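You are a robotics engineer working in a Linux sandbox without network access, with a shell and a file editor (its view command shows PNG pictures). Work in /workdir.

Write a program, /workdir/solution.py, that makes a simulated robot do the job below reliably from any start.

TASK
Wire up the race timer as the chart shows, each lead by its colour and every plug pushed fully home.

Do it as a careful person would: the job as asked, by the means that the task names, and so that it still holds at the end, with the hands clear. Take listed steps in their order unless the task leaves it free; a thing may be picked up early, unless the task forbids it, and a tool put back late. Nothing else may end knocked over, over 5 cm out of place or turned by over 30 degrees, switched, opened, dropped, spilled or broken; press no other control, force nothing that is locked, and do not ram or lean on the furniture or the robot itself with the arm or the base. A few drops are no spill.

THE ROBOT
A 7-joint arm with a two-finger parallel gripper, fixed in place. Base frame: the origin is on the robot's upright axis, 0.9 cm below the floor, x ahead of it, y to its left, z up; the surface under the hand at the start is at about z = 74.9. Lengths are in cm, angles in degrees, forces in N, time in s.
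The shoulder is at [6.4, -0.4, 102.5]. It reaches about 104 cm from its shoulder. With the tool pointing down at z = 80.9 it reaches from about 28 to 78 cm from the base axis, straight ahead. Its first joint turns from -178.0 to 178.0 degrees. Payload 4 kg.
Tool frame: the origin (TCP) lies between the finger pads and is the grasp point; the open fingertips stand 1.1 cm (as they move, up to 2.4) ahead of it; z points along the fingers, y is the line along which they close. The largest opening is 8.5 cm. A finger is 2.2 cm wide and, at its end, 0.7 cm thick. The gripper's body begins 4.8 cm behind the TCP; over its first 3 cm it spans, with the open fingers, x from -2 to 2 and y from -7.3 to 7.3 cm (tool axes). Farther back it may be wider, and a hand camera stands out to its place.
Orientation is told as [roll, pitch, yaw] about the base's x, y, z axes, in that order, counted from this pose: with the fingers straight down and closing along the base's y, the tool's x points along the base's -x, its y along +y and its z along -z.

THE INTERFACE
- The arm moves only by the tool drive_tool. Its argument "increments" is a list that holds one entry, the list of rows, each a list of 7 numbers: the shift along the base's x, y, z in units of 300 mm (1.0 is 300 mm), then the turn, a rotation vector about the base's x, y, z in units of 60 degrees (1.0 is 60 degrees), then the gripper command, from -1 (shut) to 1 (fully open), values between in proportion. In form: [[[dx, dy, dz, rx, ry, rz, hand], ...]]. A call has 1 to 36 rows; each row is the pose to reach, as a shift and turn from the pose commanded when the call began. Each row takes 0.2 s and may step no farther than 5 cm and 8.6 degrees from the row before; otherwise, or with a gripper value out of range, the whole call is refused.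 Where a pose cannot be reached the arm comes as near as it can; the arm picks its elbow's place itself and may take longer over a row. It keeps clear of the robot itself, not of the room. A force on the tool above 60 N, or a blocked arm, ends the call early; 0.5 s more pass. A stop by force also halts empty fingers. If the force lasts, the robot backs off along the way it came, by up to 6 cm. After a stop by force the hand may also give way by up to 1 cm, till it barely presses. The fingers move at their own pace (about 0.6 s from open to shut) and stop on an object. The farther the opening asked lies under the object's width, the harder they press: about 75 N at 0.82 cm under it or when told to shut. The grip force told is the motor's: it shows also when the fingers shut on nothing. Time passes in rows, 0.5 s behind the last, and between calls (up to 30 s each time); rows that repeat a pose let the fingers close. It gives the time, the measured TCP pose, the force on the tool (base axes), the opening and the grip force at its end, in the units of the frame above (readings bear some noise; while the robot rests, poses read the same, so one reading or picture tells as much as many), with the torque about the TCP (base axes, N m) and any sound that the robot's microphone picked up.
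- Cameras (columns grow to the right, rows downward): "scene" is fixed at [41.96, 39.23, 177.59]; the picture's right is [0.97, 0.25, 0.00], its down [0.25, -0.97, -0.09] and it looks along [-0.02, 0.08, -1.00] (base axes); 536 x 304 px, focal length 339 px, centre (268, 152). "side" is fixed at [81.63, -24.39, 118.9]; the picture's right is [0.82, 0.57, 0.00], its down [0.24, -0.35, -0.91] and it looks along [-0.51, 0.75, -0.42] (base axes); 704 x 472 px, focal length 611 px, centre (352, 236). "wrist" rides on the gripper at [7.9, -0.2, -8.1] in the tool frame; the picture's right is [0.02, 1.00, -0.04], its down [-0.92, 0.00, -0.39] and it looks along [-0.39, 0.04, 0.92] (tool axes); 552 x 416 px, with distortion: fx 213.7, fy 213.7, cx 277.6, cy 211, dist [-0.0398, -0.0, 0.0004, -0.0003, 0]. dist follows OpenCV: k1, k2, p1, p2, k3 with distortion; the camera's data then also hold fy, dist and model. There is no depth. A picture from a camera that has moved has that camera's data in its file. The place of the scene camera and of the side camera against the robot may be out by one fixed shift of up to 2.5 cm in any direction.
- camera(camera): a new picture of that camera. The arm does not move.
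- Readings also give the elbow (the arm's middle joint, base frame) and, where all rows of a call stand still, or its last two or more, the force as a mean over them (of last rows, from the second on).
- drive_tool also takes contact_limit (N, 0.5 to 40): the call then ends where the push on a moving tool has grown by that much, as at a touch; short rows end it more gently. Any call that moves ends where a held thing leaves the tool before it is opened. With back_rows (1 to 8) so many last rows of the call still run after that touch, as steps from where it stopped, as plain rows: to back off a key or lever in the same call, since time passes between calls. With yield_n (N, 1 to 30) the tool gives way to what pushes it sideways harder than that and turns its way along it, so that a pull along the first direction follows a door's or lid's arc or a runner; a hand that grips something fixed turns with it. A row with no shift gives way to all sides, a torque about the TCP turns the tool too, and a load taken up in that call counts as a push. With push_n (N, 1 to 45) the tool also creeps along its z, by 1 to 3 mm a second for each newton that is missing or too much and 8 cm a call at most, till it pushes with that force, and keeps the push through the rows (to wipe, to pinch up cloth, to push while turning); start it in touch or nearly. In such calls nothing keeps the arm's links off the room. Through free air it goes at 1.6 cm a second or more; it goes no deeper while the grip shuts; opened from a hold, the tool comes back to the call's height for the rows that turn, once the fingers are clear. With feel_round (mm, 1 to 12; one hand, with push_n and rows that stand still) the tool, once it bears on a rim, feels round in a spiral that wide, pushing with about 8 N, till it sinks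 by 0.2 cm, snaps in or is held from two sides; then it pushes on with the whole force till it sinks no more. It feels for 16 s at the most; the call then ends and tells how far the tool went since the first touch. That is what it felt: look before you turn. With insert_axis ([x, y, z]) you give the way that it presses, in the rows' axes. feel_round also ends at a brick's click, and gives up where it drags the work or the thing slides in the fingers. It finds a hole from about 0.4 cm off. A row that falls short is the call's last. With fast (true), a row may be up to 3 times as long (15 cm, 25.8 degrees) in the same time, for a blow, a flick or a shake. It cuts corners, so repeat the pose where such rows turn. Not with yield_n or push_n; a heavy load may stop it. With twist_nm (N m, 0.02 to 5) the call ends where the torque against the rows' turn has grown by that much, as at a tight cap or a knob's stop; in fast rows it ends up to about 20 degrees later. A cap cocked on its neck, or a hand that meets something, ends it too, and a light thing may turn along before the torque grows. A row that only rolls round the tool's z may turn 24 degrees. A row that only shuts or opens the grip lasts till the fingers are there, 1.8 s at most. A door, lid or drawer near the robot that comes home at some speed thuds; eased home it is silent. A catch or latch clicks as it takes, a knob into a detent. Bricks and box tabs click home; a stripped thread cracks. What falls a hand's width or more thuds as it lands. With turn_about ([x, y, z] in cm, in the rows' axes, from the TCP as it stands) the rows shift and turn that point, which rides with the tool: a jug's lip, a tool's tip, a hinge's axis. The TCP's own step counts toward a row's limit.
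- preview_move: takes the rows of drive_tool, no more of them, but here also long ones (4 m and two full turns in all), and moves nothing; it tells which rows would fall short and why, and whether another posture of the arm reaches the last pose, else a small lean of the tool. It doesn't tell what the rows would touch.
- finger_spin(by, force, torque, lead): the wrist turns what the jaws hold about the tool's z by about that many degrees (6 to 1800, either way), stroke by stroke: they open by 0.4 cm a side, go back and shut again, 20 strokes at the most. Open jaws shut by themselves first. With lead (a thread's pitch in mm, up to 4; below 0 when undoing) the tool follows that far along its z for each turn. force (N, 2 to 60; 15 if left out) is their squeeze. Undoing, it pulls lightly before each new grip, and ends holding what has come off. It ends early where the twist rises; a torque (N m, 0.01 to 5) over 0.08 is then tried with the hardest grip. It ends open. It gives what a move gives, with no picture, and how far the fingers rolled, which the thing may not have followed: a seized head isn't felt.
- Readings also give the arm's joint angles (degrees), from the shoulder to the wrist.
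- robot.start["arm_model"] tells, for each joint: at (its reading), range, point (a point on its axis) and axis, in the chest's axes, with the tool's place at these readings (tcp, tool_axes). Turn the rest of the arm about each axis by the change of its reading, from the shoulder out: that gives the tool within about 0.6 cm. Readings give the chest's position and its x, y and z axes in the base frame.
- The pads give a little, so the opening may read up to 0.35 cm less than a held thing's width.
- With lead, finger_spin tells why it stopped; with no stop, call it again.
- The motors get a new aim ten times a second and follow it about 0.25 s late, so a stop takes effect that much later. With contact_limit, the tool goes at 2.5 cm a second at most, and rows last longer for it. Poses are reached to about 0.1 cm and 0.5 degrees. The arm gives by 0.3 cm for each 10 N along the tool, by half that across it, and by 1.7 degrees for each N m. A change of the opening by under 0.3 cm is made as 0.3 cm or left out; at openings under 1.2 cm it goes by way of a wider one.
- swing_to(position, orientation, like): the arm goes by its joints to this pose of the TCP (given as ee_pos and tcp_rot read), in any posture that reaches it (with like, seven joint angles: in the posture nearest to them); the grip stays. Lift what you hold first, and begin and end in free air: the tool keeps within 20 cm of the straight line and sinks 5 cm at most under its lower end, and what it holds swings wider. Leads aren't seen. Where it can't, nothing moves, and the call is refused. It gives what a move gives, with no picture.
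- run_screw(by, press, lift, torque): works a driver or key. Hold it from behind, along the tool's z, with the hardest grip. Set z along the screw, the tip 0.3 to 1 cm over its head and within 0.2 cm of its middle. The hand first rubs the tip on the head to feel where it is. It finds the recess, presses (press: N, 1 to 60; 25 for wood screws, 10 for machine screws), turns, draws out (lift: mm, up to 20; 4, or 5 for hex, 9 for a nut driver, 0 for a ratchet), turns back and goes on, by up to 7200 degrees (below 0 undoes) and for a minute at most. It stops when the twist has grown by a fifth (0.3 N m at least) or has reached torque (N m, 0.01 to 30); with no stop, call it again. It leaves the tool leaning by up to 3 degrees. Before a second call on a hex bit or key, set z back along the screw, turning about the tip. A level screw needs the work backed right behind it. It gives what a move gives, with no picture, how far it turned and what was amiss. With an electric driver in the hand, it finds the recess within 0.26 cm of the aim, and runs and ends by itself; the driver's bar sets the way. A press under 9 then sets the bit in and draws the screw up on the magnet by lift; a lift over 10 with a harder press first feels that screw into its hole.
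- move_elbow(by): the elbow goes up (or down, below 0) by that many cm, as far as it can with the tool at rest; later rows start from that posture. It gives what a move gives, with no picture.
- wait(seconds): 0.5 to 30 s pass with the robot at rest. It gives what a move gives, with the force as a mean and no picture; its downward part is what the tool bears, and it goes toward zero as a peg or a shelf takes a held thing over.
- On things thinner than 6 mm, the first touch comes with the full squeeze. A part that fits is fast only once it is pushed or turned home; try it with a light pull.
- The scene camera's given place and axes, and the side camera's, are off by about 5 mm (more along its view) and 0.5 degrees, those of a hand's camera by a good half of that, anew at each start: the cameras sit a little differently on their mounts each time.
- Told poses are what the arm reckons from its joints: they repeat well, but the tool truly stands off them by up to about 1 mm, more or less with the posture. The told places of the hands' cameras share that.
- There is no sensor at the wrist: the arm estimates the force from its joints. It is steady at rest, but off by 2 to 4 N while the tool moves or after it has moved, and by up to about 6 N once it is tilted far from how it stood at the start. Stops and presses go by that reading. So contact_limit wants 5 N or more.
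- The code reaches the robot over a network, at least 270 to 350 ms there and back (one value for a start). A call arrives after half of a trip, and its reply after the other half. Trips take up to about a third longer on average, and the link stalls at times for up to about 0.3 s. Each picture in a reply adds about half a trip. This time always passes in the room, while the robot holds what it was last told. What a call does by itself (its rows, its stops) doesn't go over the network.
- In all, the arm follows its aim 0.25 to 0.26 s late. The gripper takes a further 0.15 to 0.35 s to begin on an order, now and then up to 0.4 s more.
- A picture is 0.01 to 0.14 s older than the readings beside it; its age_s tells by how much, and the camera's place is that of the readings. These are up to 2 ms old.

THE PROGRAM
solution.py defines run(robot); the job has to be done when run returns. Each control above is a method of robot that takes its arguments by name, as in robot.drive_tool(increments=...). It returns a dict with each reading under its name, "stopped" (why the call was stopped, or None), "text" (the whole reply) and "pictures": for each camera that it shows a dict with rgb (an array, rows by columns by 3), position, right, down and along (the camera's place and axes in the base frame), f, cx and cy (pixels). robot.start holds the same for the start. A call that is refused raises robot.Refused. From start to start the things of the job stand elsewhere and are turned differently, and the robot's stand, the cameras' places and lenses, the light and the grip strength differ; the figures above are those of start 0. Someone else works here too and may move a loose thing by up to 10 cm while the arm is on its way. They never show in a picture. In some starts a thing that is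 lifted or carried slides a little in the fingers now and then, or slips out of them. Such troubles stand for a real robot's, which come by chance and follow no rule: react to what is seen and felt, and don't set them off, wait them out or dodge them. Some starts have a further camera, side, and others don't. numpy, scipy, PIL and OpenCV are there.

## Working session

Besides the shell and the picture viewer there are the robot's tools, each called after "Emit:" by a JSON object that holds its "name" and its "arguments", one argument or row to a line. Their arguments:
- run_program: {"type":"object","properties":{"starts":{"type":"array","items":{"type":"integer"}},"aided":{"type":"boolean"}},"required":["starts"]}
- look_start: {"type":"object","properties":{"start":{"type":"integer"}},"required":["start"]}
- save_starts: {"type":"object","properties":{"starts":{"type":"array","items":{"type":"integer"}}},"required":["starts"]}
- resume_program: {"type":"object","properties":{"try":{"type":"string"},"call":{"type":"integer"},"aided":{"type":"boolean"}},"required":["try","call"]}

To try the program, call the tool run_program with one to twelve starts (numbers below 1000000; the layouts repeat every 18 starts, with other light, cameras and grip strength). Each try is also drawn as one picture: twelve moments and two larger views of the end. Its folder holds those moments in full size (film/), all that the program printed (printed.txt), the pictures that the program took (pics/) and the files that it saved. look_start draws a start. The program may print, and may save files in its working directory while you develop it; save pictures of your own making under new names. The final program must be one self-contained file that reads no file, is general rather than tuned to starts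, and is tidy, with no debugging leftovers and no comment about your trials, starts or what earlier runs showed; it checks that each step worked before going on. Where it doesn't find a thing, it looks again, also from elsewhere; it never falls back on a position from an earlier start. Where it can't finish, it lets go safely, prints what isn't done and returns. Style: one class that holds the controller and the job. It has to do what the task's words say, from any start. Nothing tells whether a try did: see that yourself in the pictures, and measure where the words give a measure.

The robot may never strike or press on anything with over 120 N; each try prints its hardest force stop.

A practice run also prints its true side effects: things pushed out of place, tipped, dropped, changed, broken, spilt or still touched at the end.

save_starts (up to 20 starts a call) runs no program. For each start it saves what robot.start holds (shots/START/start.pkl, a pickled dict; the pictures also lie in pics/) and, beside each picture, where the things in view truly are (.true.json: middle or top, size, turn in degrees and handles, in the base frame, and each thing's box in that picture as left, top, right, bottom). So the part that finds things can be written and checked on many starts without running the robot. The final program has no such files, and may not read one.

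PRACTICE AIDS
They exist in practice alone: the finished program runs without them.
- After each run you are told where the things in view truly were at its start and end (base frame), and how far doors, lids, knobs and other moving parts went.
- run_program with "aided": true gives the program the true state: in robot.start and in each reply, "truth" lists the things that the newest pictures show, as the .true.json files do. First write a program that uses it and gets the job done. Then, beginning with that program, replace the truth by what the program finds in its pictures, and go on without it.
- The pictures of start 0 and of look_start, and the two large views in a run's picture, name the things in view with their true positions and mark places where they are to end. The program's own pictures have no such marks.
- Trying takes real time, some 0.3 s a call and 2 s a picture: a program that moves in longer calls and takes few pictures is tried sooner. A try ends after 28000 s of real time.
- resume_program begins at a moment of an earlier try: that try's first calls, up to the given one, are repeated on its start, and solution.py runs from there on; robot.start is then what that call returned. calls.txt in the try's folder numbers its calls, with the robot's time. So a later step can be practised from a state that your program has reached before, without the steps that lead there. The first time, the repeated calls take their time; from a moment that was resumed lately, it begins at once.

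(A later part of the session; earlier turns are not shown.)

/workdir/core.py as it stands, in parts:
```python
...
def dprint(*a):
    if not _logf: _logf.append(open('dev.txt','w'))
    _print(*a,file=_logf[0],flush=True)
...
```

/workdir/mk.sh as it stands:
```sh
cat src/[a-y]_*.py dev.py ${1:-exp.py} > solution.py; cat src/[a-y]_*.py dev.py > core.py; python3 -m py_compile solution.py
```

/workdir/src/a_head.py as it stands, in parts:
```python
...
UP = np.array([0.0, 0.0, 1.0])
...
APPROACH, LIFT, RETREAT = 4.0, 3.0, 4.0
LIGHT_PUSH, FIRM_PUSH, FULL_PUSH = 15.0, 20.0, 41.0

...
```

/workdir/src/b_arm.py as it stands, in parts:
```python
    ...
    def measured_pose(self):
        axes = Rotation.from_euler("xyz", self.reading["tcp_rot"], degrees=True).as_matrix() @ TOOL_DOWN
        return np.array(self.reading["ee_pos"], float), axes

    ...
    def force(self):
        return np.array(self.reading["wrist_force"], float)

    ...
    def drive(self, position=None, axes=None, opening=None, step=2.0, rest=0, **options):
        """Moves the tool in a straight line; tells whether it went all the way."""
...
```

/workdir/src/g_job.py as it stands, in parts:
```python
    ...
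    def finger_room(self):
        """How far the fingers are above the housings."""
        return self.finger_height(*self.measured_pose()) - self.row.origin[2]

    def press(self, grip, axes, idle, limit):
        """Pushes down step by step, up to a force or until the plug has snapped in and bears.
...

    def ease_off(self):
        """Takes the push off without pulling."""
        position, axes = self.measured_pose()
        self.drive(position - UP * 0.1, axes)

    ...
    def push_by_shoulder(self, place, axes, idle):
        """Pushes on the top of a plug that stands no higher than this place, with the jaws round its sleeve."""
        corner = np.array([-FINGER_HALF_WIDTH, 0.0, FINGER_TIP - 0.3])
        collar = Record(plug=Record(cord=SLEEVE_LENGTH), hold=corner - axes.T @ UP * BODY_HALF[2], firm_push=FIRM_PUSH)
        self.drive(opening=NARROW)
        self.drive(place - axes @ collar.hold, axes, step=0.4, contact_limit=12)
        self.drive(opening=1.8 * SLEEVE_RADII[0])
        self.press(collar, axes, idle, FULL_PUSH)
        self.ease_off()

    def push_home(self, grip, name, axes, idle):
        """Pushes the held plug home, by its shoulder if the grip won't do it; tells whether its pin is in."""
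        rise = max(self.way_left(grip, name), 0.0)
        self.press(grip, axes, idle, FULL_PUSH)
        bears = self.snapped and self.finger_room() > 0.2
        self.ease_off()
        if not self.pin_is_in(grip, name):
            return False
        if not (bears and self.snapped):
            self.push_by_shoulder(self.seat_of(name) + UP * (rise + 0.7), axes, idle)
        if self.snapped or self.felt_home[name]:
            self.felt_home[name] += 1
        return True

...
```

```bash
cd /workdir; cat > solution.py <<'E'
import numpy as np
def run(robot):
    def show(tag, r):
        c = robot.camera(camera="wrist"); s = robot.camera(camera="scene")
        T = {}
        for t in list(c.get("truth") or []) + list(s.get("truth") or []):
            if isinstance(t, dict) and "plug" in str(t.get("name")): T[str(t.get("middle"))] = t.get("name")
        print(tag, r["ee_pos"], r["wrist_force"], r["grip_width"], r.get("gripper_force"), r.get("heard"), r.get("stopped"))
        print("   ", {k: v for k, v in T.items() if v.startswith(("red", "green"))} or str(c.get("truth"))[:600])
    def step(dz, hand=-1.0):
        return robot.drive_tool(increments=[[[0, 0, dz / 30, 0, 0, 0, hand]]])
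    show("start", robot.start)
    for k in range(6):
        r = step(-0.15); show("push", r)
        if r["wrist_force"][2] > 38: break
    z0 = r["wrist_force"][2]
    r = step(0.03 * z0 - 0.1); show("eased", r)
    r = step(0, 2.8 / 4.25 - 1); show("open", r)
E
```

```text
(no output)
```

Emit:
{"name": "resume_program", "arguments": {
  "try": "043_start4030",
  "call": 438,
  "aided": true
}}

```text
start 4030: the program ran to its end; ended at 1020 s after 23 calls; force stops 0; side effects: the hand isn't clear of timer red lead b; picture: runs/044_start4030/film.png
truly, at the start (base frame, cm): yellow timer lead middle [29.4, 71.7, 73.9]; yellow plug middle [21.5, 66.4, 74.3], turned -28.0 degrees; yellow plug middle [35.9, 66.2, 74.3], turned 5.0 degrees; green timer lead middle [33.1, 71.1, 74.3]; green plug middle [17.4, 68.6, 74.3], turned -23.0 degrees; green plug middle [42.1, 57.8, 74.7], turned -8.0 degrees; red timer lead middle [66.1, 30.1, 74.1]; red plug middle [67.0, 12.6, 74.3], turned -52.0 degrees; red plug middle [50.2, 38.1, 74.3], turned -80.0 degrees; blue timer lead middle [64.4, 31.0, 74.2]; blue plug middle [60.2, 22.8, 74.3], turned -41.0 degrees; blue plug middle [58.3, 32.0, 74.3], turned -56.0 degrees
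truly, at the end (base frame, cm): yellow timer lead middle [19.9, 53.1, 85.0]; yellow plug middle [16.7, 56.9, 79.0], turned -1.0 degrees; yellow plug middle [23.2, 48.8, 79.0], turned 29.0 degrees; green timer lead middle [21.6, 55.8, 84.4]; green plug middle [10.5, 64.7, 78.0], turned -30.0 degrees; green plug middle [26.5, 44.7, 78.1], turned -66.0 degrees; red timer lead middle [47.3, 20.7, 87.9]; red plug middle [55.0, 9.3, 78.0], turned -47.0 degrees; red plug middle [39.0, 29.3, 78.0], turned -101.0 degrees; blue timer lead middle [47.0, 21.7, 84.6]; blue plug middle [48.7, 17.1, 78.8], turned -105.0 degrees; blue plug middle [42.2, 25.2, 78.8], turned -130.0 degrees; wiring chart middle [55.0, 68.0, 87.2], turned -44.0 degrees
 [16.5, 57.2, 84.5], [23.3, 48.7, 81.6]], 'top_z': 87.1}, {'name': 'yellow plug', 'centre': [16.7, 56.9, 79.0], 'size': [1.4, 1.4, 4.7], 'yaw': -1.0, 'tilt': 0, 'foot_top_z': [76.7, 81.3]}, {'name': 'yellow plug', 'centre': [23.2, 48.8, 79.0], 'size': [1.4, 1.4, 4.7], 'yaw': 29.0, 'tilt': 0, 'foot_top_z': [76.7, 81.3]}, {'name': 'green timer lead', 'centre': [21.6, 55.8, 84.4], 'corners': [[29.1, 45.6, 83.9], [11.8, 64.8, 85.6], [10.5, 64.7, 81.2], [27.8, 43.3, 83.8]], 'top_z': 87.0}
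push [36.94, 29.69, 79.81] [-4.1, -1.3, 40.6] 1.39 39.4 None None
    [{'name': 'yellow timer lead', 'centre': [19.9, 53.1, 85.0], 'corners': [[23.4, 49.3, 83.9], [16.5, 57.2, 84.0], [16.5, 57.2, 84.5], [23.3, 48.7, 81.6]], 'top_z': 87.1}, {'name': 'yellow plug', 'centre': [16.7, 56.9, 79.0], 'size': [1.4, 1.4, 4.7], 'yaw': -1.0, 'tilt': 0, 'foot_top_z': [76.7, 81.3]}, {'name': 'yellow plug', 'centre': [23.2, 48.8, 79.0], 'size': [1.4, 1.4, 4.7], 'yaw': 29.0, 'tilt': 0, 'foot_top_z': [76.7, 81.3]}, {'name': 'green timer lead', 'centre': [21.6, 55.8, 84.4], 'corners': [[29.1, 45.6, 83.9], [11.8, 64.8, 85.6], [10.5, 64.7, 81.2], [27.8, 43.3, 83.8]], 'top_z': 87.0}
eased [36.95, 29.69, 79.83] [-0.2, -1.2, 16.9] 1.39 39.8 None None
    [{'name': 'yellow timer lead', 'centre': [19.9, 53.1, 85.0], 'corners': [[23.4, 49.3, 83.9], [16.5, 57.2, 84.0], [16.5, 57.2, 84.5], [23.3, 48.7, 81.6]], 'top_z': 87.1}, {'name': 'yellow plug', 'centre': [16.7, 56.9, 79.0], 'size': [1.4, 1.4, 4.7], 'yaw': -1.0, 'tilt': 0, 'foot_top_z': [76.7, 81.3]}, {'name': 'yellow plug', 'centre': [23.2, 48.8, 79.0], 'size': [1.4, 1.4, 4.7], 'yaw': 29.0, 'tilt': 0, 'foot_top_z': [76.7, 81.3]}, {'name': 'green timer lead', 'centre': [21.6, 55.8, 84.4], 'corners': [[29.1, 45.6, 83.9], [11.8, 64.8, 85.6], [10.5, 64.7, 81.2], [27.8, 43.3, 83.8]], 'top_z': 87.0}
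open [36.94, 29.69, 79.82] [0.7, -0.7, 0.2] 2.81 0.1 None None
    [{'name': 'yellow timer lead', 'centre': [19.9, 53.1, 85.0], 'corners': [[23.4, 49.3, 83.9], [16.5, 57.2, 84.0], [16.5, 57.2, 84.5], [23.3, 48.7, 81.6]], 'top_z': 87.1}, {'name': 'yellow plug', 'centre': [16.7, 56.9, 79.0], 'size': [1.4, 1.4, 4.7], 'yaw': -1.0, 'tilt': 0, 'foot_top_z': [76.7, 81.3]}, {'name': 'yellow plug', 'centre': [23.2, 48.8, 79.0], 'size': [1.4, 1.4, 4.7], 'yaw': 29.0, 'tilt': 0, 'foot_top_z': [76.7, 81.3]}, {'name': 'green timer lead', 'centre': [21.6, 55.8, 84.4], 'corners': [[29.1, 45.6, 83.9], [11.8, 64.8, 85.6], [10.5, 64.7, 81.2], [27.8, 43.3, 83.8]], 'top_z': 87.0}
```

```bash
cd /workdir; cp old/final4.py solution.py; grep -v "^    " runs/044_start4030/printed.txt | cut -c1-200; cat dev.py | head -120; cat exp.py
```

```text
start [36.94, 29.71, 79.93] [-1.7, -1.2, 25.7] 1.39 39.8 None None
push [36.94, 29.71, 79.93] [-2.5, -1.2, 30.4] 1.39 39.7 None None
push [36.95, 29.69, 79.82] [-2.8, -1.3, 30.8] 1.39 39.9 None None
push [36.94, 29.69, 79.82] [-3.3, -1.6, 34.7] 1.39 39.1 None None
push [36.94, 29.69, 79.82] [-3.5, -1.2, 36.5] 1.39 39.8 None None
push [36.94, 29.69, 79.81] [-4.1, -1.3, 40.6] 1.39 39.4 None None
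eased [36.95, 29.69, 79.83] [-0.2, -1.2, 16.9] 1.39 39.8 None None
open [36.94, 29.69, 79.82] [0.7, -0.7, 0.2] 2.81 0.1 None None

import pickle, time, os
np.set_printoptions(precision=2,suppress=True,linewidth=220)
_print=print
_logf=[]
def dprint(*a):
    if not _logf: _logf.append(open('dev.txt','w'))
    _print(*a,file=_logf[0],flush=True)
class Spy:
    def __init__(s,robot):
        s.r=robot; s.start=dict(robot.start); s.Refused=robot.Refused; s.truth=robot.start.get('truth'); s.n=0; s.t=0; s.wall=0
    def __getattr__(s,name):
        f=getattr(s.r,name)
        def g(**kw):
            t=time.time(); s.n+=1
            try: l=f(**kw)
            except s.Refused as e:
                dprint('  #%d REFUSED'%s.n,name,e,np.array(kw.get('like',[]))); raise
            s.wall+=time.time()-t
            if l.get('truth'): s.truth=l['truth']
            if 'ee_pos' in l:
                s.t=l['time_s']
                ex={k:v for k,v in l.items() if k not in ('text','truth','pictures','time_s','ee_pos','tcp_rot','wrist_force','ft_torque','grip_width','gripper_force','joint angles','elbow','chest position','chest axes','mean force') and v is not None and not k.startswith(('joints allow','stopped in'))}
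                if 'stopped' in ex: ex['stopped']=ex['stopped'].split('; the comm')[0]
                dprint('  #%d'%s.n,name[:5],'t',l['time_s'],l['ee_pos'],'F',l['wrist_force'],'g',l['grip_width'],'q',np.round(l['joint angles']).astype(int).tolist(),('dq %.0f'%np.abs(np.array(kw['like'])-l['joint angles']).max()) if 'like' in kw else '',{k:v for k,v in kw.items() if k in('contact_limit','push_n','feel_round')} or '',ex or '')
            return l
        return g
class Dev(RaceTimerJob):
    def __init__(s,robot):
        s.log=[]; s.tag=''
        globals()['print']=lambda *a:(_print(*a),dprint(*a))
        super().__init__(Spy(robot))
    def photo(s):
        v=super().photo(); s.log.append(dict(view=dict(vars(v)),n=s.robot.n,tag=s.tag,truth=s.robot.truth)); dprint('  #%d photo %d'%(s.robot.n,len(s.log)-1)); v.index=len(s.log)-1; return v
    def dump(s):
        st={k:v for k,v in vars(s).items() if k not in('robot','log','pixel_rays')}
        pickle.dump(dict(log=s.log,state=st,start=s.robot.start),open('log.pkl','wb'))
        print('robot wall %.0f cpu %.0f'%(s.robot.wall,time.process_time()))
class Exp(Dev):
    def true(s,colour):
        return [t for t in s.robot.truth or [] if t['name']==colour+' plug']
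    def nearest(s,colour,p):
        T=s.true(colour)
        return min(T,key=lambda t:np.linalg.norm(np.array(t['centre'])-p)) if T else None
    def rowp(s,p): return (p-s.row.origin)@s.row.axes
    def desc(s,p):
        if p is None: return 'None'
        c=p.position+p.axes[:,2]*(PINS[p.colour][0]-0.9)/2*s.row.size; t=s.nearest(p.colour,c)
        return '%s %s az%.0f tilt%.0f flat=%d flaw %.2f'%(p.colour,s.rowp(p.position),s.wrap(s.azimuth(p.axes[:,2])-s.row.heading),np.degrees(np.arccos(-p.axes[2,2])),p.flat,p.flaw)+(' err %s truetilt %s'%(c-t['centre'],t.get('tilt')) if t else '')
    def locate(s,colour):
        s.tag='loc '+colour; P,V=super().locate(colour); dprint('LOCATE',colour,'views %d..%d'%(V[0].index,V[-1].index),'t',s.robot.t,*['\n     '+s.desc(p) for p in P]); return P,V
    def inspect(s,*a):
        s.tag='insp'; p=super().inspect(*a); dprint('INSPECT',s.desc(p)); s.log[-1]['plug']=p
        s.log[-1]['state']=pickle.dumps({k:getattr(s,k) for k in ('seated','seated_axes','lead_points','tried','curls')}); return p
    def still_there(s,plug):
        s.tag='still'; r=super().still_there(plug); s.log[-1]['plug']=plug; dprint('STILL',r,'photo',len(s.log)-1,s.desc(plug).split('flaw')[1]); return r
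    def close_on(s,g):
        r=super().close_on(g); dprint('TAKE',r,s.reading['gripper_force']); return r
    def dmove(s,p):
        if not p: return None
        pos,ax,_=s.forward(p.route[-1])
        return 'socket %s cost %.1f/%.1f slant %d hold %s open %.1f toolz %s -> at %s head %.0f legs %d'%(p.socket,p.grip.cost,p.cost,p.grip.slant,p.grip.hold,p.grip.opening,p.grip.axes[:,2]@s.row.axes,s.rowp(pos+ax@p.grip.hold),s.wrap(s.azimuth(ax[:,2] if p.socket else ax[:,0])-s.row.heading),len(p.route)-1)
    def plan_seating(s,plug,name):
        p=super().plan_seating(plug,name); dprint('PLAN',name,s.dmove(p)); return p
    def next_move(s,c):
        p=super().next_move(c); dprint('CHOSEN',p and p.kind,s.dmove(p) if p and not p.socket else ''); return p
    def confirm(s,name):
        s.tag='confirm'; super().confirm(name); print('CONFIRM',name,name in s.seated,s.snapped)
    def dragging(s,V):
        r=super().dragging(V)
        if r: print('DRAGGING',V[0].index)
        return r
    def check_sockets(s):
        s.tag='check'; dprint('CHECK'); super().check_sockets()
    def rise_of(s,name,V):
        r=super().rise_of(name,V); dprint('RISE',name,'%.2f'%r,[v.index for v in V]); return r
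    def plan_travel(s,g):
        t=time.process_time(); r,l=super().plan_travel(g)
        if l>0.2:
            dprint('LACK %.2f corners %d cpu %.1f log %d'%(l,len(r),time.process_time()-t,len(s.log)-1))
            s.log[-1].setdefault('travel',[]).append(pickle.dumps((g,{k:getattr(s,k) for k in ('seated','lead_points','opening')},s.joints())))
        return r,l
    def travel(s,g,*a):
        r=super().travel(g,*a)
        if not r: dprint('TRAVEL failed',s.joints(),g)
        return r
    def plan_cord_pull(s,*a):
        p=super().plan_cord_pull(*a); dprint('CORDPULL',a[2].__name__,s.dmove(p)); return p
    def carry(s,move):
        r=super().carry(move); dprint('CARRY',r); return r
    def lay_down(s,*a):
        dprint('LAYDOWN'); return super().lay_down(*a)
    def fit_held(s,view,grip):
        r=super().fit_held(view,grip); s.log[-1]['grip']=Record(**vars(grip)); s.log[-1]['tag']='held'
        pos,ax=view.tool; t=s.nearest(grip.colour,pos); tr=''
        if t:
            a=s.level(t['yaw']-90.); ti=np.radians(t['tilt']); d=a*np.sin(ti)-UP*np.cos(ti)
            tr='true %s tilt %s'%((np.array(t['centre'])-d*(PINS[grip.colour][0]-0.9)/2*s.row.size-pos)@ax,t['tilt'])
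        dprint('HELD photo',view.index,grip.hold,grip.slant,'-> %s %.0f flaw %.2f'%r,tr); return r
    def press(s,grip,axes,idle,limit):
        r=super().press(grip,axes,idle,limit); dprint('PRESS',limit,s.snapped,'tool-home',s.measured_pose()[0]-s.home,'room %.2f'%s.finger_room()); return r
    def push_by_shoulder(s,*a):
        dprint('SHOULDER',s.snapped); super().push_by_shoulder(*a)
    def insert(s,grip,name,home,axes):
        s.home=home; r=super().insert(grip,name,home,axes); dprint('INSERT',r); return r
    def plug_in(s,move):
        s.tag='in'; r=super().plug_in(move); name=move.socket; c=move.grip.colour
        s.tag='after'; s.photo(); t=s.nearest(c,s.seat_of(name))
        dprint('AFTER',name,'true body bottom - ring',t and np.array(t['centre'])-s.sockets[name]+UP*((PINS[c][0]-0.9)/2-1.5)*s.row.size,t and t.get('tilt'))
        dprint(name,name in s.seated,'t',s.robot.t,'call',s.robot.n)
        if name not in s.seated: print(name,'failed')
def run(robot):
    j=Exp(robot)
    try: j.run()
    finally: j.dump()
```

```bash
cd /workdir; cmp solution.py old/final4.py && echo same; cat > t61.py <<'E'
import glob,re,sys,numpy as np
rows=[]
for d in sorted(sum((glob.glob(p) for p in sys.argv[1:]),[])):
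    try: L=open(d+'/dev.txt').read().split('\n')
    except OSError: continue
    for i,l in enumerate(L):
        if "'snap'" in l and 'drive' in l:
            def zf(l):
                m=re.search(r'drive t \S+ \[\S+ \S+ (\S+)\] F \[\S+ \S+ (\S+)\] g (\S+)',l); return m and tuple(map(float,m.groups()))
            pre=[zf(x) for x in L[i-3:i] if zf(x)][-2:]
            post=[]
            for x in L[i:i+12]:
                if x.startswith('PRESS 41'): break
                if zf(x): post.append(zf(x))
            aft=next((x for x in L[i:i+40] if x.startswith('AFTER')),'')
            tk=next((x for x in L[i::-1] if x.startswith('TAKE')),'')
            m=re.search(r'AFTER (\S+).*\[(.*)\]',aft)
            if not m: continue
            rows.append((d[5:],m.group(1),float(m.group(2).split()[2]),tk.split()[-1],pre,post))
print(len(rows))
for r in rows:
    print('%-16s %-7s gap %5.2f grip %s  '%r[:4],' '.join('%.2f/%.0f'%(z-r[5][-1][0],f) for z,f,_ in r[4]),' SNAP ',' '.join('%.2f/%.0f'%(z-r[5][-1][0],f) for z,f,_ in r[5]))
E
python3 t61.py 'runs/041*'
```

```text
same
96
041_start1013    DISPLAY gap  0.06 grip 58.7   0.54/12 0.47/18  SNAP  -0.08/20 0.00/22
041_start1013    D       gap  0.06 grip 58.1   0.48/20 0.33/28  SNAP  0.07/28 0.00/32
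041_start1013    SUPPLY  gap  0.03 grip 58.5   0.54/13 0.43/21  SNAP  -0.04/23 0.00/23
041_start1013    A       gap  0.03 grip 58.8   0.56/15 0.47/23  SNAP  -0.03/26 0.00/27
041_start1013    B       gap  0.06 grip 58.3   1.05/21 0.57/21  SNAP  -0.02/21 0.00/23
041_start1013    START   gap  0.06 grip 58.5   0.93/28 0.33/20  SNAP  0.02/27 0.00/28
041_start1013    GOAL    gap  0.06 grip 58.9   1.06/13 0.47/10  SNAP  0.10/12 0.03/16 0.00/19
041_start1013    C       gap  0.06 grip 58.7   1.07/19 0.34/17  SNAP  0.00/15 0.00/20
041_start2017    SUPPLY  gap -0.06 grip 48.9   0.47/20 0.22/23  SNAP  -0.08/28 0.00/31
041_start2017    A       gap  0.04 grip 48.8   0.55/14 0.38/22  SNAP  0.00/25 0.00/26
041_start2017    DISPLAY gap -0.03 grip 48.9   0.47/22 0.15/27  SNAP  -0.01/33 0.00/34
041_start2017    D       gap -0.03 grip 48.7   0.52/17 0.33/22  SNAP  -0.01/25 0.00/28
041_start2017    B       gap  0.04 grip 48.9   0.70/18 0.18/21  SNAP  0.00/26 0.00/29
041_start2017    START   gap  0.04 grip 48.8   0.91/22 0.60/30  SNAP  0.09/27 0.00/28
041_start2017    GOAL    gap  0.04 grip 49.6   0.70/17 0.21/16  SNAP  0.00/22 0.00/23
041_start2017    C       gap  0.04 grip 49.4   0.86/22 0.50/27  SNAP  -0.02/26 0.00/28
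041_start3006    SUPPLY  gap  0.01 grip 86.2   0.54/17 0.45/23  SNAP  -0.05/24 0.00/26
041_start3006    A       gap  0.01 grip 86.7   0.56/12 0.53/17  SNAP  0.00/18 0.00/22
041_start3006    DISPLAY gap  0.05 grip 86.9   0.60/12 0.48/19  SNAP  -0.03/23 0.00/21
041_start3006    D       gap  0.05 grip 86.6   0.51/12 0.46/16  SNAP  0.00/14 0.00/18
041_start3006    START   gap  0.04 grip 87.4   0.61/13 0.43/13  SNAP  0.16/13 0.00/18 0.00/20 0.00/23 0.00/24
041_start3006    B       gap  0.04 grip 86.8   1.08/18 0.42/15  SNAP  0.01/17 0.00/21 0.00/23
041_start3006    GOAL    gap  0.04 grip 86.7   1.01/15 1.00/17  SNAP  0.11/10 0.02/14 0.01/19 0.00/22
041_start3006    C       gap  0.04 grip 87.1   1.05/22 0.20/16  SNAP  -0.02/19 0.00/22
041_start3010    SUPPLY  gap  0.16 grip 29.7   0.55/18 0.24/23  SNAP  0.01/25 0.00/25
041_start3010    A       gap  0.06 grip 29.9   0.42/21 0.19/26  SNAP  0.05/31 0.00/30
041_start3010    D       gap  0.08 grip 29.8   0.53/16 0.36/24  SNAP  0.00/28 0.00/28
041_start3010    DISPLAY gap  0.08 grip 30.2   0.43/22 0.17/30  SNAP  0.02/32 0.00/37
041_start3010    B       gap  0.15 grip 29.8   0.65/30 0.65/38  SNAP  -0.02/38 0.00/37
041_start3010    START   gap  0.15 grip 29.6   1.05/35 0.35/34  SNAP  0.00/33 0.00/33
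041_start3010    GOAL    gap  0.15 grip 29.8   0.61/30 0.65/38  SNAP  0.00/38 0.00/37
041_start3010    C       gap  0.15 grip 29.7   0.68/33 0.29/28  SNAP  0.00/32 0.00/34
041_start3012    SUPPLY  gap  0.08 grip 41.9   0.54/19 0.39/24  SNAP  -0.10/28 0.00/30
041_start3012    A       gap  0.08 grip 41.4   0.44/23 0.13/27  SNAP  0.00/31 0.00/33
041_start3012    D       gap  0.12 grip 41.8   0.53/20 0.38/24  SNAP  0.03/29 0.00/28
041_start3012    DISPLAY gap  0.02 grip 41.7   0.45/24 0.16/30  SNAP  0.05/31 0.00/36
041_start3012    GOAL    gap  0.11 grip 41.2   0.81/24 0.59/26  SNAP  0.03/24 0.00/24
041_start3012    C       gap  0.11 grip 42.0   0.74/28 0.47/32  SNAP  0.01/37 0.00/34
041_start3012    START   gap  0.21 grip 41.7   0.80/26 0.21/28  SNAP  -0.02/30 0.00/31
041_start3012    B       gap  0.11 grip 42.2   0.63/22 0.27/23  SNAP  0.00/27 0.00/28
041_start3013    D       gap  0.10 grip 82.7   0.49/24 0.24/30  SNAP  0.05/30 0.00/34
041_start3013    DISPLAY gap  0.10 grip 82.9   0.45/22 0.34/30  SNAP  0.00/30 0.00/33
041_start3013    SUPPLY  gap  0.07 grip 82.8   0.55/14 0.45/20  SNAP  0.01/21 0.00/23
041_start3013    A       gap  0.07 grip 82.4   0.48/15 0.28/20  SNAP  0.00/24 0.00/26
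041_start3013    START   gap  0.04 grip 82.8   0.89/29 0.81/34  SNAP  -0.03/32 0.00/33
041_start3013    B       gap  0.04 grip 82.5   0.46/29 0.50/36  SNAP  -0.01/40 0.00/40
041_start3013    C       gap  0.04 grip 82.7   0.72/38 0.39/29  SNAP  0.01/33 0.00/34
041_start3013    GOAL    gap  0.04 grip 82.9   0.72/28 0.73/32  SNAP  -0.01/34 0.00/33
041_start3016    SUPPLY  gap  0.02 grip 45.4   0.35/15 0.25/15  SNAP  0.01/15 -0.01/22 -0.01/26 0.00/28
041_start3016    A       gap  0.02 grip 45.4   0.56/14 0.43/18  SNAP  0.00/20 0.00/25
041_start3016    DISPLAY gap  0.04 grip 44.7   0.54/17 0.51/19  SNAP  0.04/19 0.01/23 0.00/25
041_start3016    D       gap  0.04 grip 44.8   0.45/11 0.27/12  SNAP  0.07/12 0.00/20 0.00/25 0.00/27
041_start3016    START   gap  0.09 grip 44.6   0.91/16 0.43/16  SNAP  0.01/18 0.00/21
041_start3016    B       gap  0.09 grip 43.9   0.54/14 0.31/14  SNAP  0.14/14 0.00/20 0.00/25 0.00/26
041_start3016    GOAL    gap  0.09 grip 45.0   0.88/15 0.32/15  SNAP  0.01/18 0.00/21
041_start3016    C       gap  0.09 grip 44.9   0.44/16 0.21/16  SNAP  0.02/16 0.00/21 0.00/26 0.00/28
041_start3018    SUPPLY  gap  0.01 grip 56.6   0.47/14 0.41/17  SNAP  0.01/19 0.00/23
041_start3018    A       gap  0.11 grip 56.7   0.47/18 0.31/24  SNAP  -0.02/32 0.00/32
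041_start3018    DISPLAY gap  0.04 grip 56.3   0.42/29 0.25/38  SNAP  0.04/37 0.00/40
041_start3018    D       gap  0.04 grip 56.8   0.54/17 0.49/20  SNAP  0.15/22 0.00/24
041_start3018    GOAL    gap  0.01 grip 57.2   0.97/19 0.49/18  SNAP  0.00/18 0.00/24
041_start3018    C       gap  0.11 grip 56.4   0.85/17 0.87/27  SNAP  -0.09/22 -0.01/22 0.00/25
041_start3018    B       gap  0.01 grip 56.6   0.95/19 0.49/19  SNAP  0.05/19 0.00/23
041_start3018    START   gap  0.01 grip 56.9   0.68/20 0.19/19  SNAP  0.00/23 0.00/27
041_start3020    DISPLAY gap -0.04 grip 84.6   0.43/22 0.17/29  SNAP  0.02/33 0.00/37
041_start3020    D       gap -0.04 grip 85.0   0.37/22 0.12/38  SNAP  -0.01/32 0.00/32
041_start3020    SUPPLY  gap -0.08 grip 84.5   0.79/28 0.23/29  SNAP  0.00/33 0.00/33
041_start3020    A       gap -0.08 grip 84.2   0.77/18 0.42/21  SNAP  0.13/26 0.00/24
041_start3020    START   gap -0.04 grip 84.5   0.68/32 0.66/38  SNAP  0.01/37 0.00/40
041_start3020    B       gap -0.04 grip 84.8   0.66/34 0.32/26  SNAP  0.02/34 0.00/35
041_start3020    GOAL    gap -0.04 grip 84.9   0.55/34 0.55/40  SNAP  0.01/39 0.00/40
041_start3020    C       gap -0.04 grip 84.5   0.69/32 0.35/24  SNAP  0.01/33 0.00/36
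041_start3022    A       gap  0.03 grip 42.0   0.48/15 0.48/16  SNAP  0.01/17 0.00/20 0.00/24
041_start3022    SUPPLY  gap  0.03 grip 41.9   0.49/14 0.45/16  SNAP  0.04/18 0.00/20 0.00/21
041_start3022    DISPLAY gap  0.05 grip 41.9   0.56/15 0.35/20  SNAP  -0.04/27 0.00/26
041_start3022    D       gap  0.05 grip 41.7   0.51/13 0.46/16  SNAP  0.00/20 0.00/22
041_start3022    B       gap  0.01 grip 42.0   0.91/15 0.42/15  SNAP  0.00/16 0.00/22
041_start3022    START   gap  0.01 grip 41.8   0.65/19 0.24/18  SNAP  0.01/24 0.00/26
041_start3022    GOAL    gap  0.01 grip 42.1   0.65/14 0.54/16  SNAP  0.02/15 0.00/19 0.00/21
041_start3022    C       gap  0.01 grip 41.7   1.00/15 0.54/16  SNAP  0.02/17 0.00/19
041_start734902  A       gap  0.08 grip 68.9   0.51/16 0.44/17  SNAP  0.13/20 0.01/20 0.00/23
041_start734902  SUPPLY  gap  0.08 grip 68.5   0.47/14 0.34/19  SNAP  0.00/22
041_start734902  DISPLAY gap  0.10 grip 68.8   0.43/10 0.26/14  SNAP  0.10/16 -0.01/20 0.00/22 0.00/23
041_start734902  D       gap  0.10 grip 68.3   0.52/14 0.46/17  SNAP  0.00/18 0.00/23
041_start734902  B       gap  0.16 grip 68.5   0.90/26 0.37/24  SNAP  0.00/23 0.00/26
041_start734902  START   gap  0.06 grip 68.6   0.71/21 0.63/24  SNAP  0.00/23 0.00/24
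041_start734902  GOAL    gap  0.06 grip 68.5   0.54/17 0.42/19  SNAP  0.00/19 0.00/23 0.00/26
041_start734902  C       gap  0.06 grip 69.2   0.65/19 0.54/26  SNAP  -0.06/26 0.00/27
041_start880016  SUPPLY  gap  0.23 grip 88.6   0.51/17 0.40/22  SNAP  -0.06/24 0.00/26
041_start880016  A       gap  0.23 grip 89.0   0.47/18 0.34/25  SNAP  -0.04/30 0.00/32
041_start880016  DISPLAY gap  0.16 grip 88.9   0.36/26 0.06/38  SNAP  0.03/37 0.00/40
041_start880016  D       gap  0.16 grip 88.9   0.56/20 0.39/27  SNAP  0.05/32 0.00/34
041_start880016  START   gap  0.16 grip 88.9   0.69/27 0.48/27  SNAP  0.00/35 0.00/35
041_start880016  B       gap  0.16 grip 88.5   0.74/33 0.41/28  SNAP  0.02/32 0.00/35
041_start880016  GOAL    gap  0.16 grip 88.8   0.71/26 0.42/28  SNAP  -0.01/33 0.00/33
041_start880016  C       gap  0.16 grip 89.0   0.73/35 0.42/30  SNAP  0.03/32 0.00/36
```

```bash
cd /workdir; grep -h "^PRESS 41" runs/041*/dev.txt | sed 's/.*room //' | sort -n | awk '{a[NR]=$1} END{print "finger room min/10%/median/max", a[1], a[int(NR/10)], a[int(NR/2)], a[NR]}'
python3 - <<'E'
import re
p='src/a_head.py'; s=open(p).read()
s=s.replace("LIGHT_PUSH, FIRM_PUSH, FULL_PUSH = 15.0, 20.0, 41.0","LIGHT_PUSH, FIRM_PUSH, LAST_PUSH, FULL_PUSH = 15.0, 20.0, 36.0, 41.0")
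open(p,'w').write(s)
p='src/g_job.py'; s=open(p).read()
s=s.replace('''    def ease_off(self):
''','''    def press_to_stop(self, idle):
        """A plug snaps a little short of its stop, so it is pushed on for as long as the jaws bear that."""
        lowest = max(self.finger_room() - 0.2, 0.2)
        for _ in range(6):
            if self.snapped and self.force()[2] - idle[2] < LAST_PUSH and self.finger_room() > lowest:
                self.drive(self.aim_position - UP * 0.18)

    def ease_off(self):
''')
s=s.replace('''        self.press(collar, axes, idle, FULL_PUSH)
''','''        self.press(collar, axes, idle, FULL_PUSH)
        self.press_to_stop(idle)
''')
s=s.replace('''        bears = self.snapped and self.finger_room() > 0.2
''','''        bears = self.snapped and self.finger_room() > 0.2
        self.press_to_stop(idle)
''')
open(p,'w').write(s)
p='exp.py'; s=open(p).read()
s=s.replace('''    def push_by_shoulder(s,*a):''','''    def press_to_stop(s,idle):
        z,f=s.measured_pose()[0][2],s.force()-idle; super().press_to_stop(idle)
        dprint('STOP',s.snapped,'sank %.2f'%(z-s.measured_pose()[0][2]),f,'->',s.force()-idle,'room %.2f'%s.finger_room(),'grip',s.reading['gripper_force'])
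    def push_by_shoulder(s,*a):''')
open(p,'w').write(s)
E
diff -r old/src8 src; ./mk.sh && echo built
```

```text
finger room min/10%/median/max 0.11 0.37 0.52 2.89
diff -r old/src8/a_head.py src/a_head.py
45c45
< LIGHT_PUSH, FIRM_PUSH, FULL_PUSH = 15.0, 20.0, 41.0
---
> LIGHT_PUSH, FIRM_PUSH, LAST_PUSH, FULL_PUSH = 15.0, 20.0, 36.0, 41.0
diff -r old/src8/g_job.py src/g_job.py
139a140,146
>     def press_to_stop(self, idle):
>         """A plug snaps a little short of its stop, so it is pushed on for as long as the jaws bear that."""
>         lowest = max(self.finger_room() - 0.2, 0.2)
>         for _ in range(6):
>             if self.snapped and self.force()[2] - idle[2] < LAST_PUSH and self.finger_room() > lowest:
>                 self.drive(self.aim_position - UP * 0.18)
> 
168a176
>         self.press_to_stop(idle)
175a184
>         self.press_to_stop(idle)
built
```

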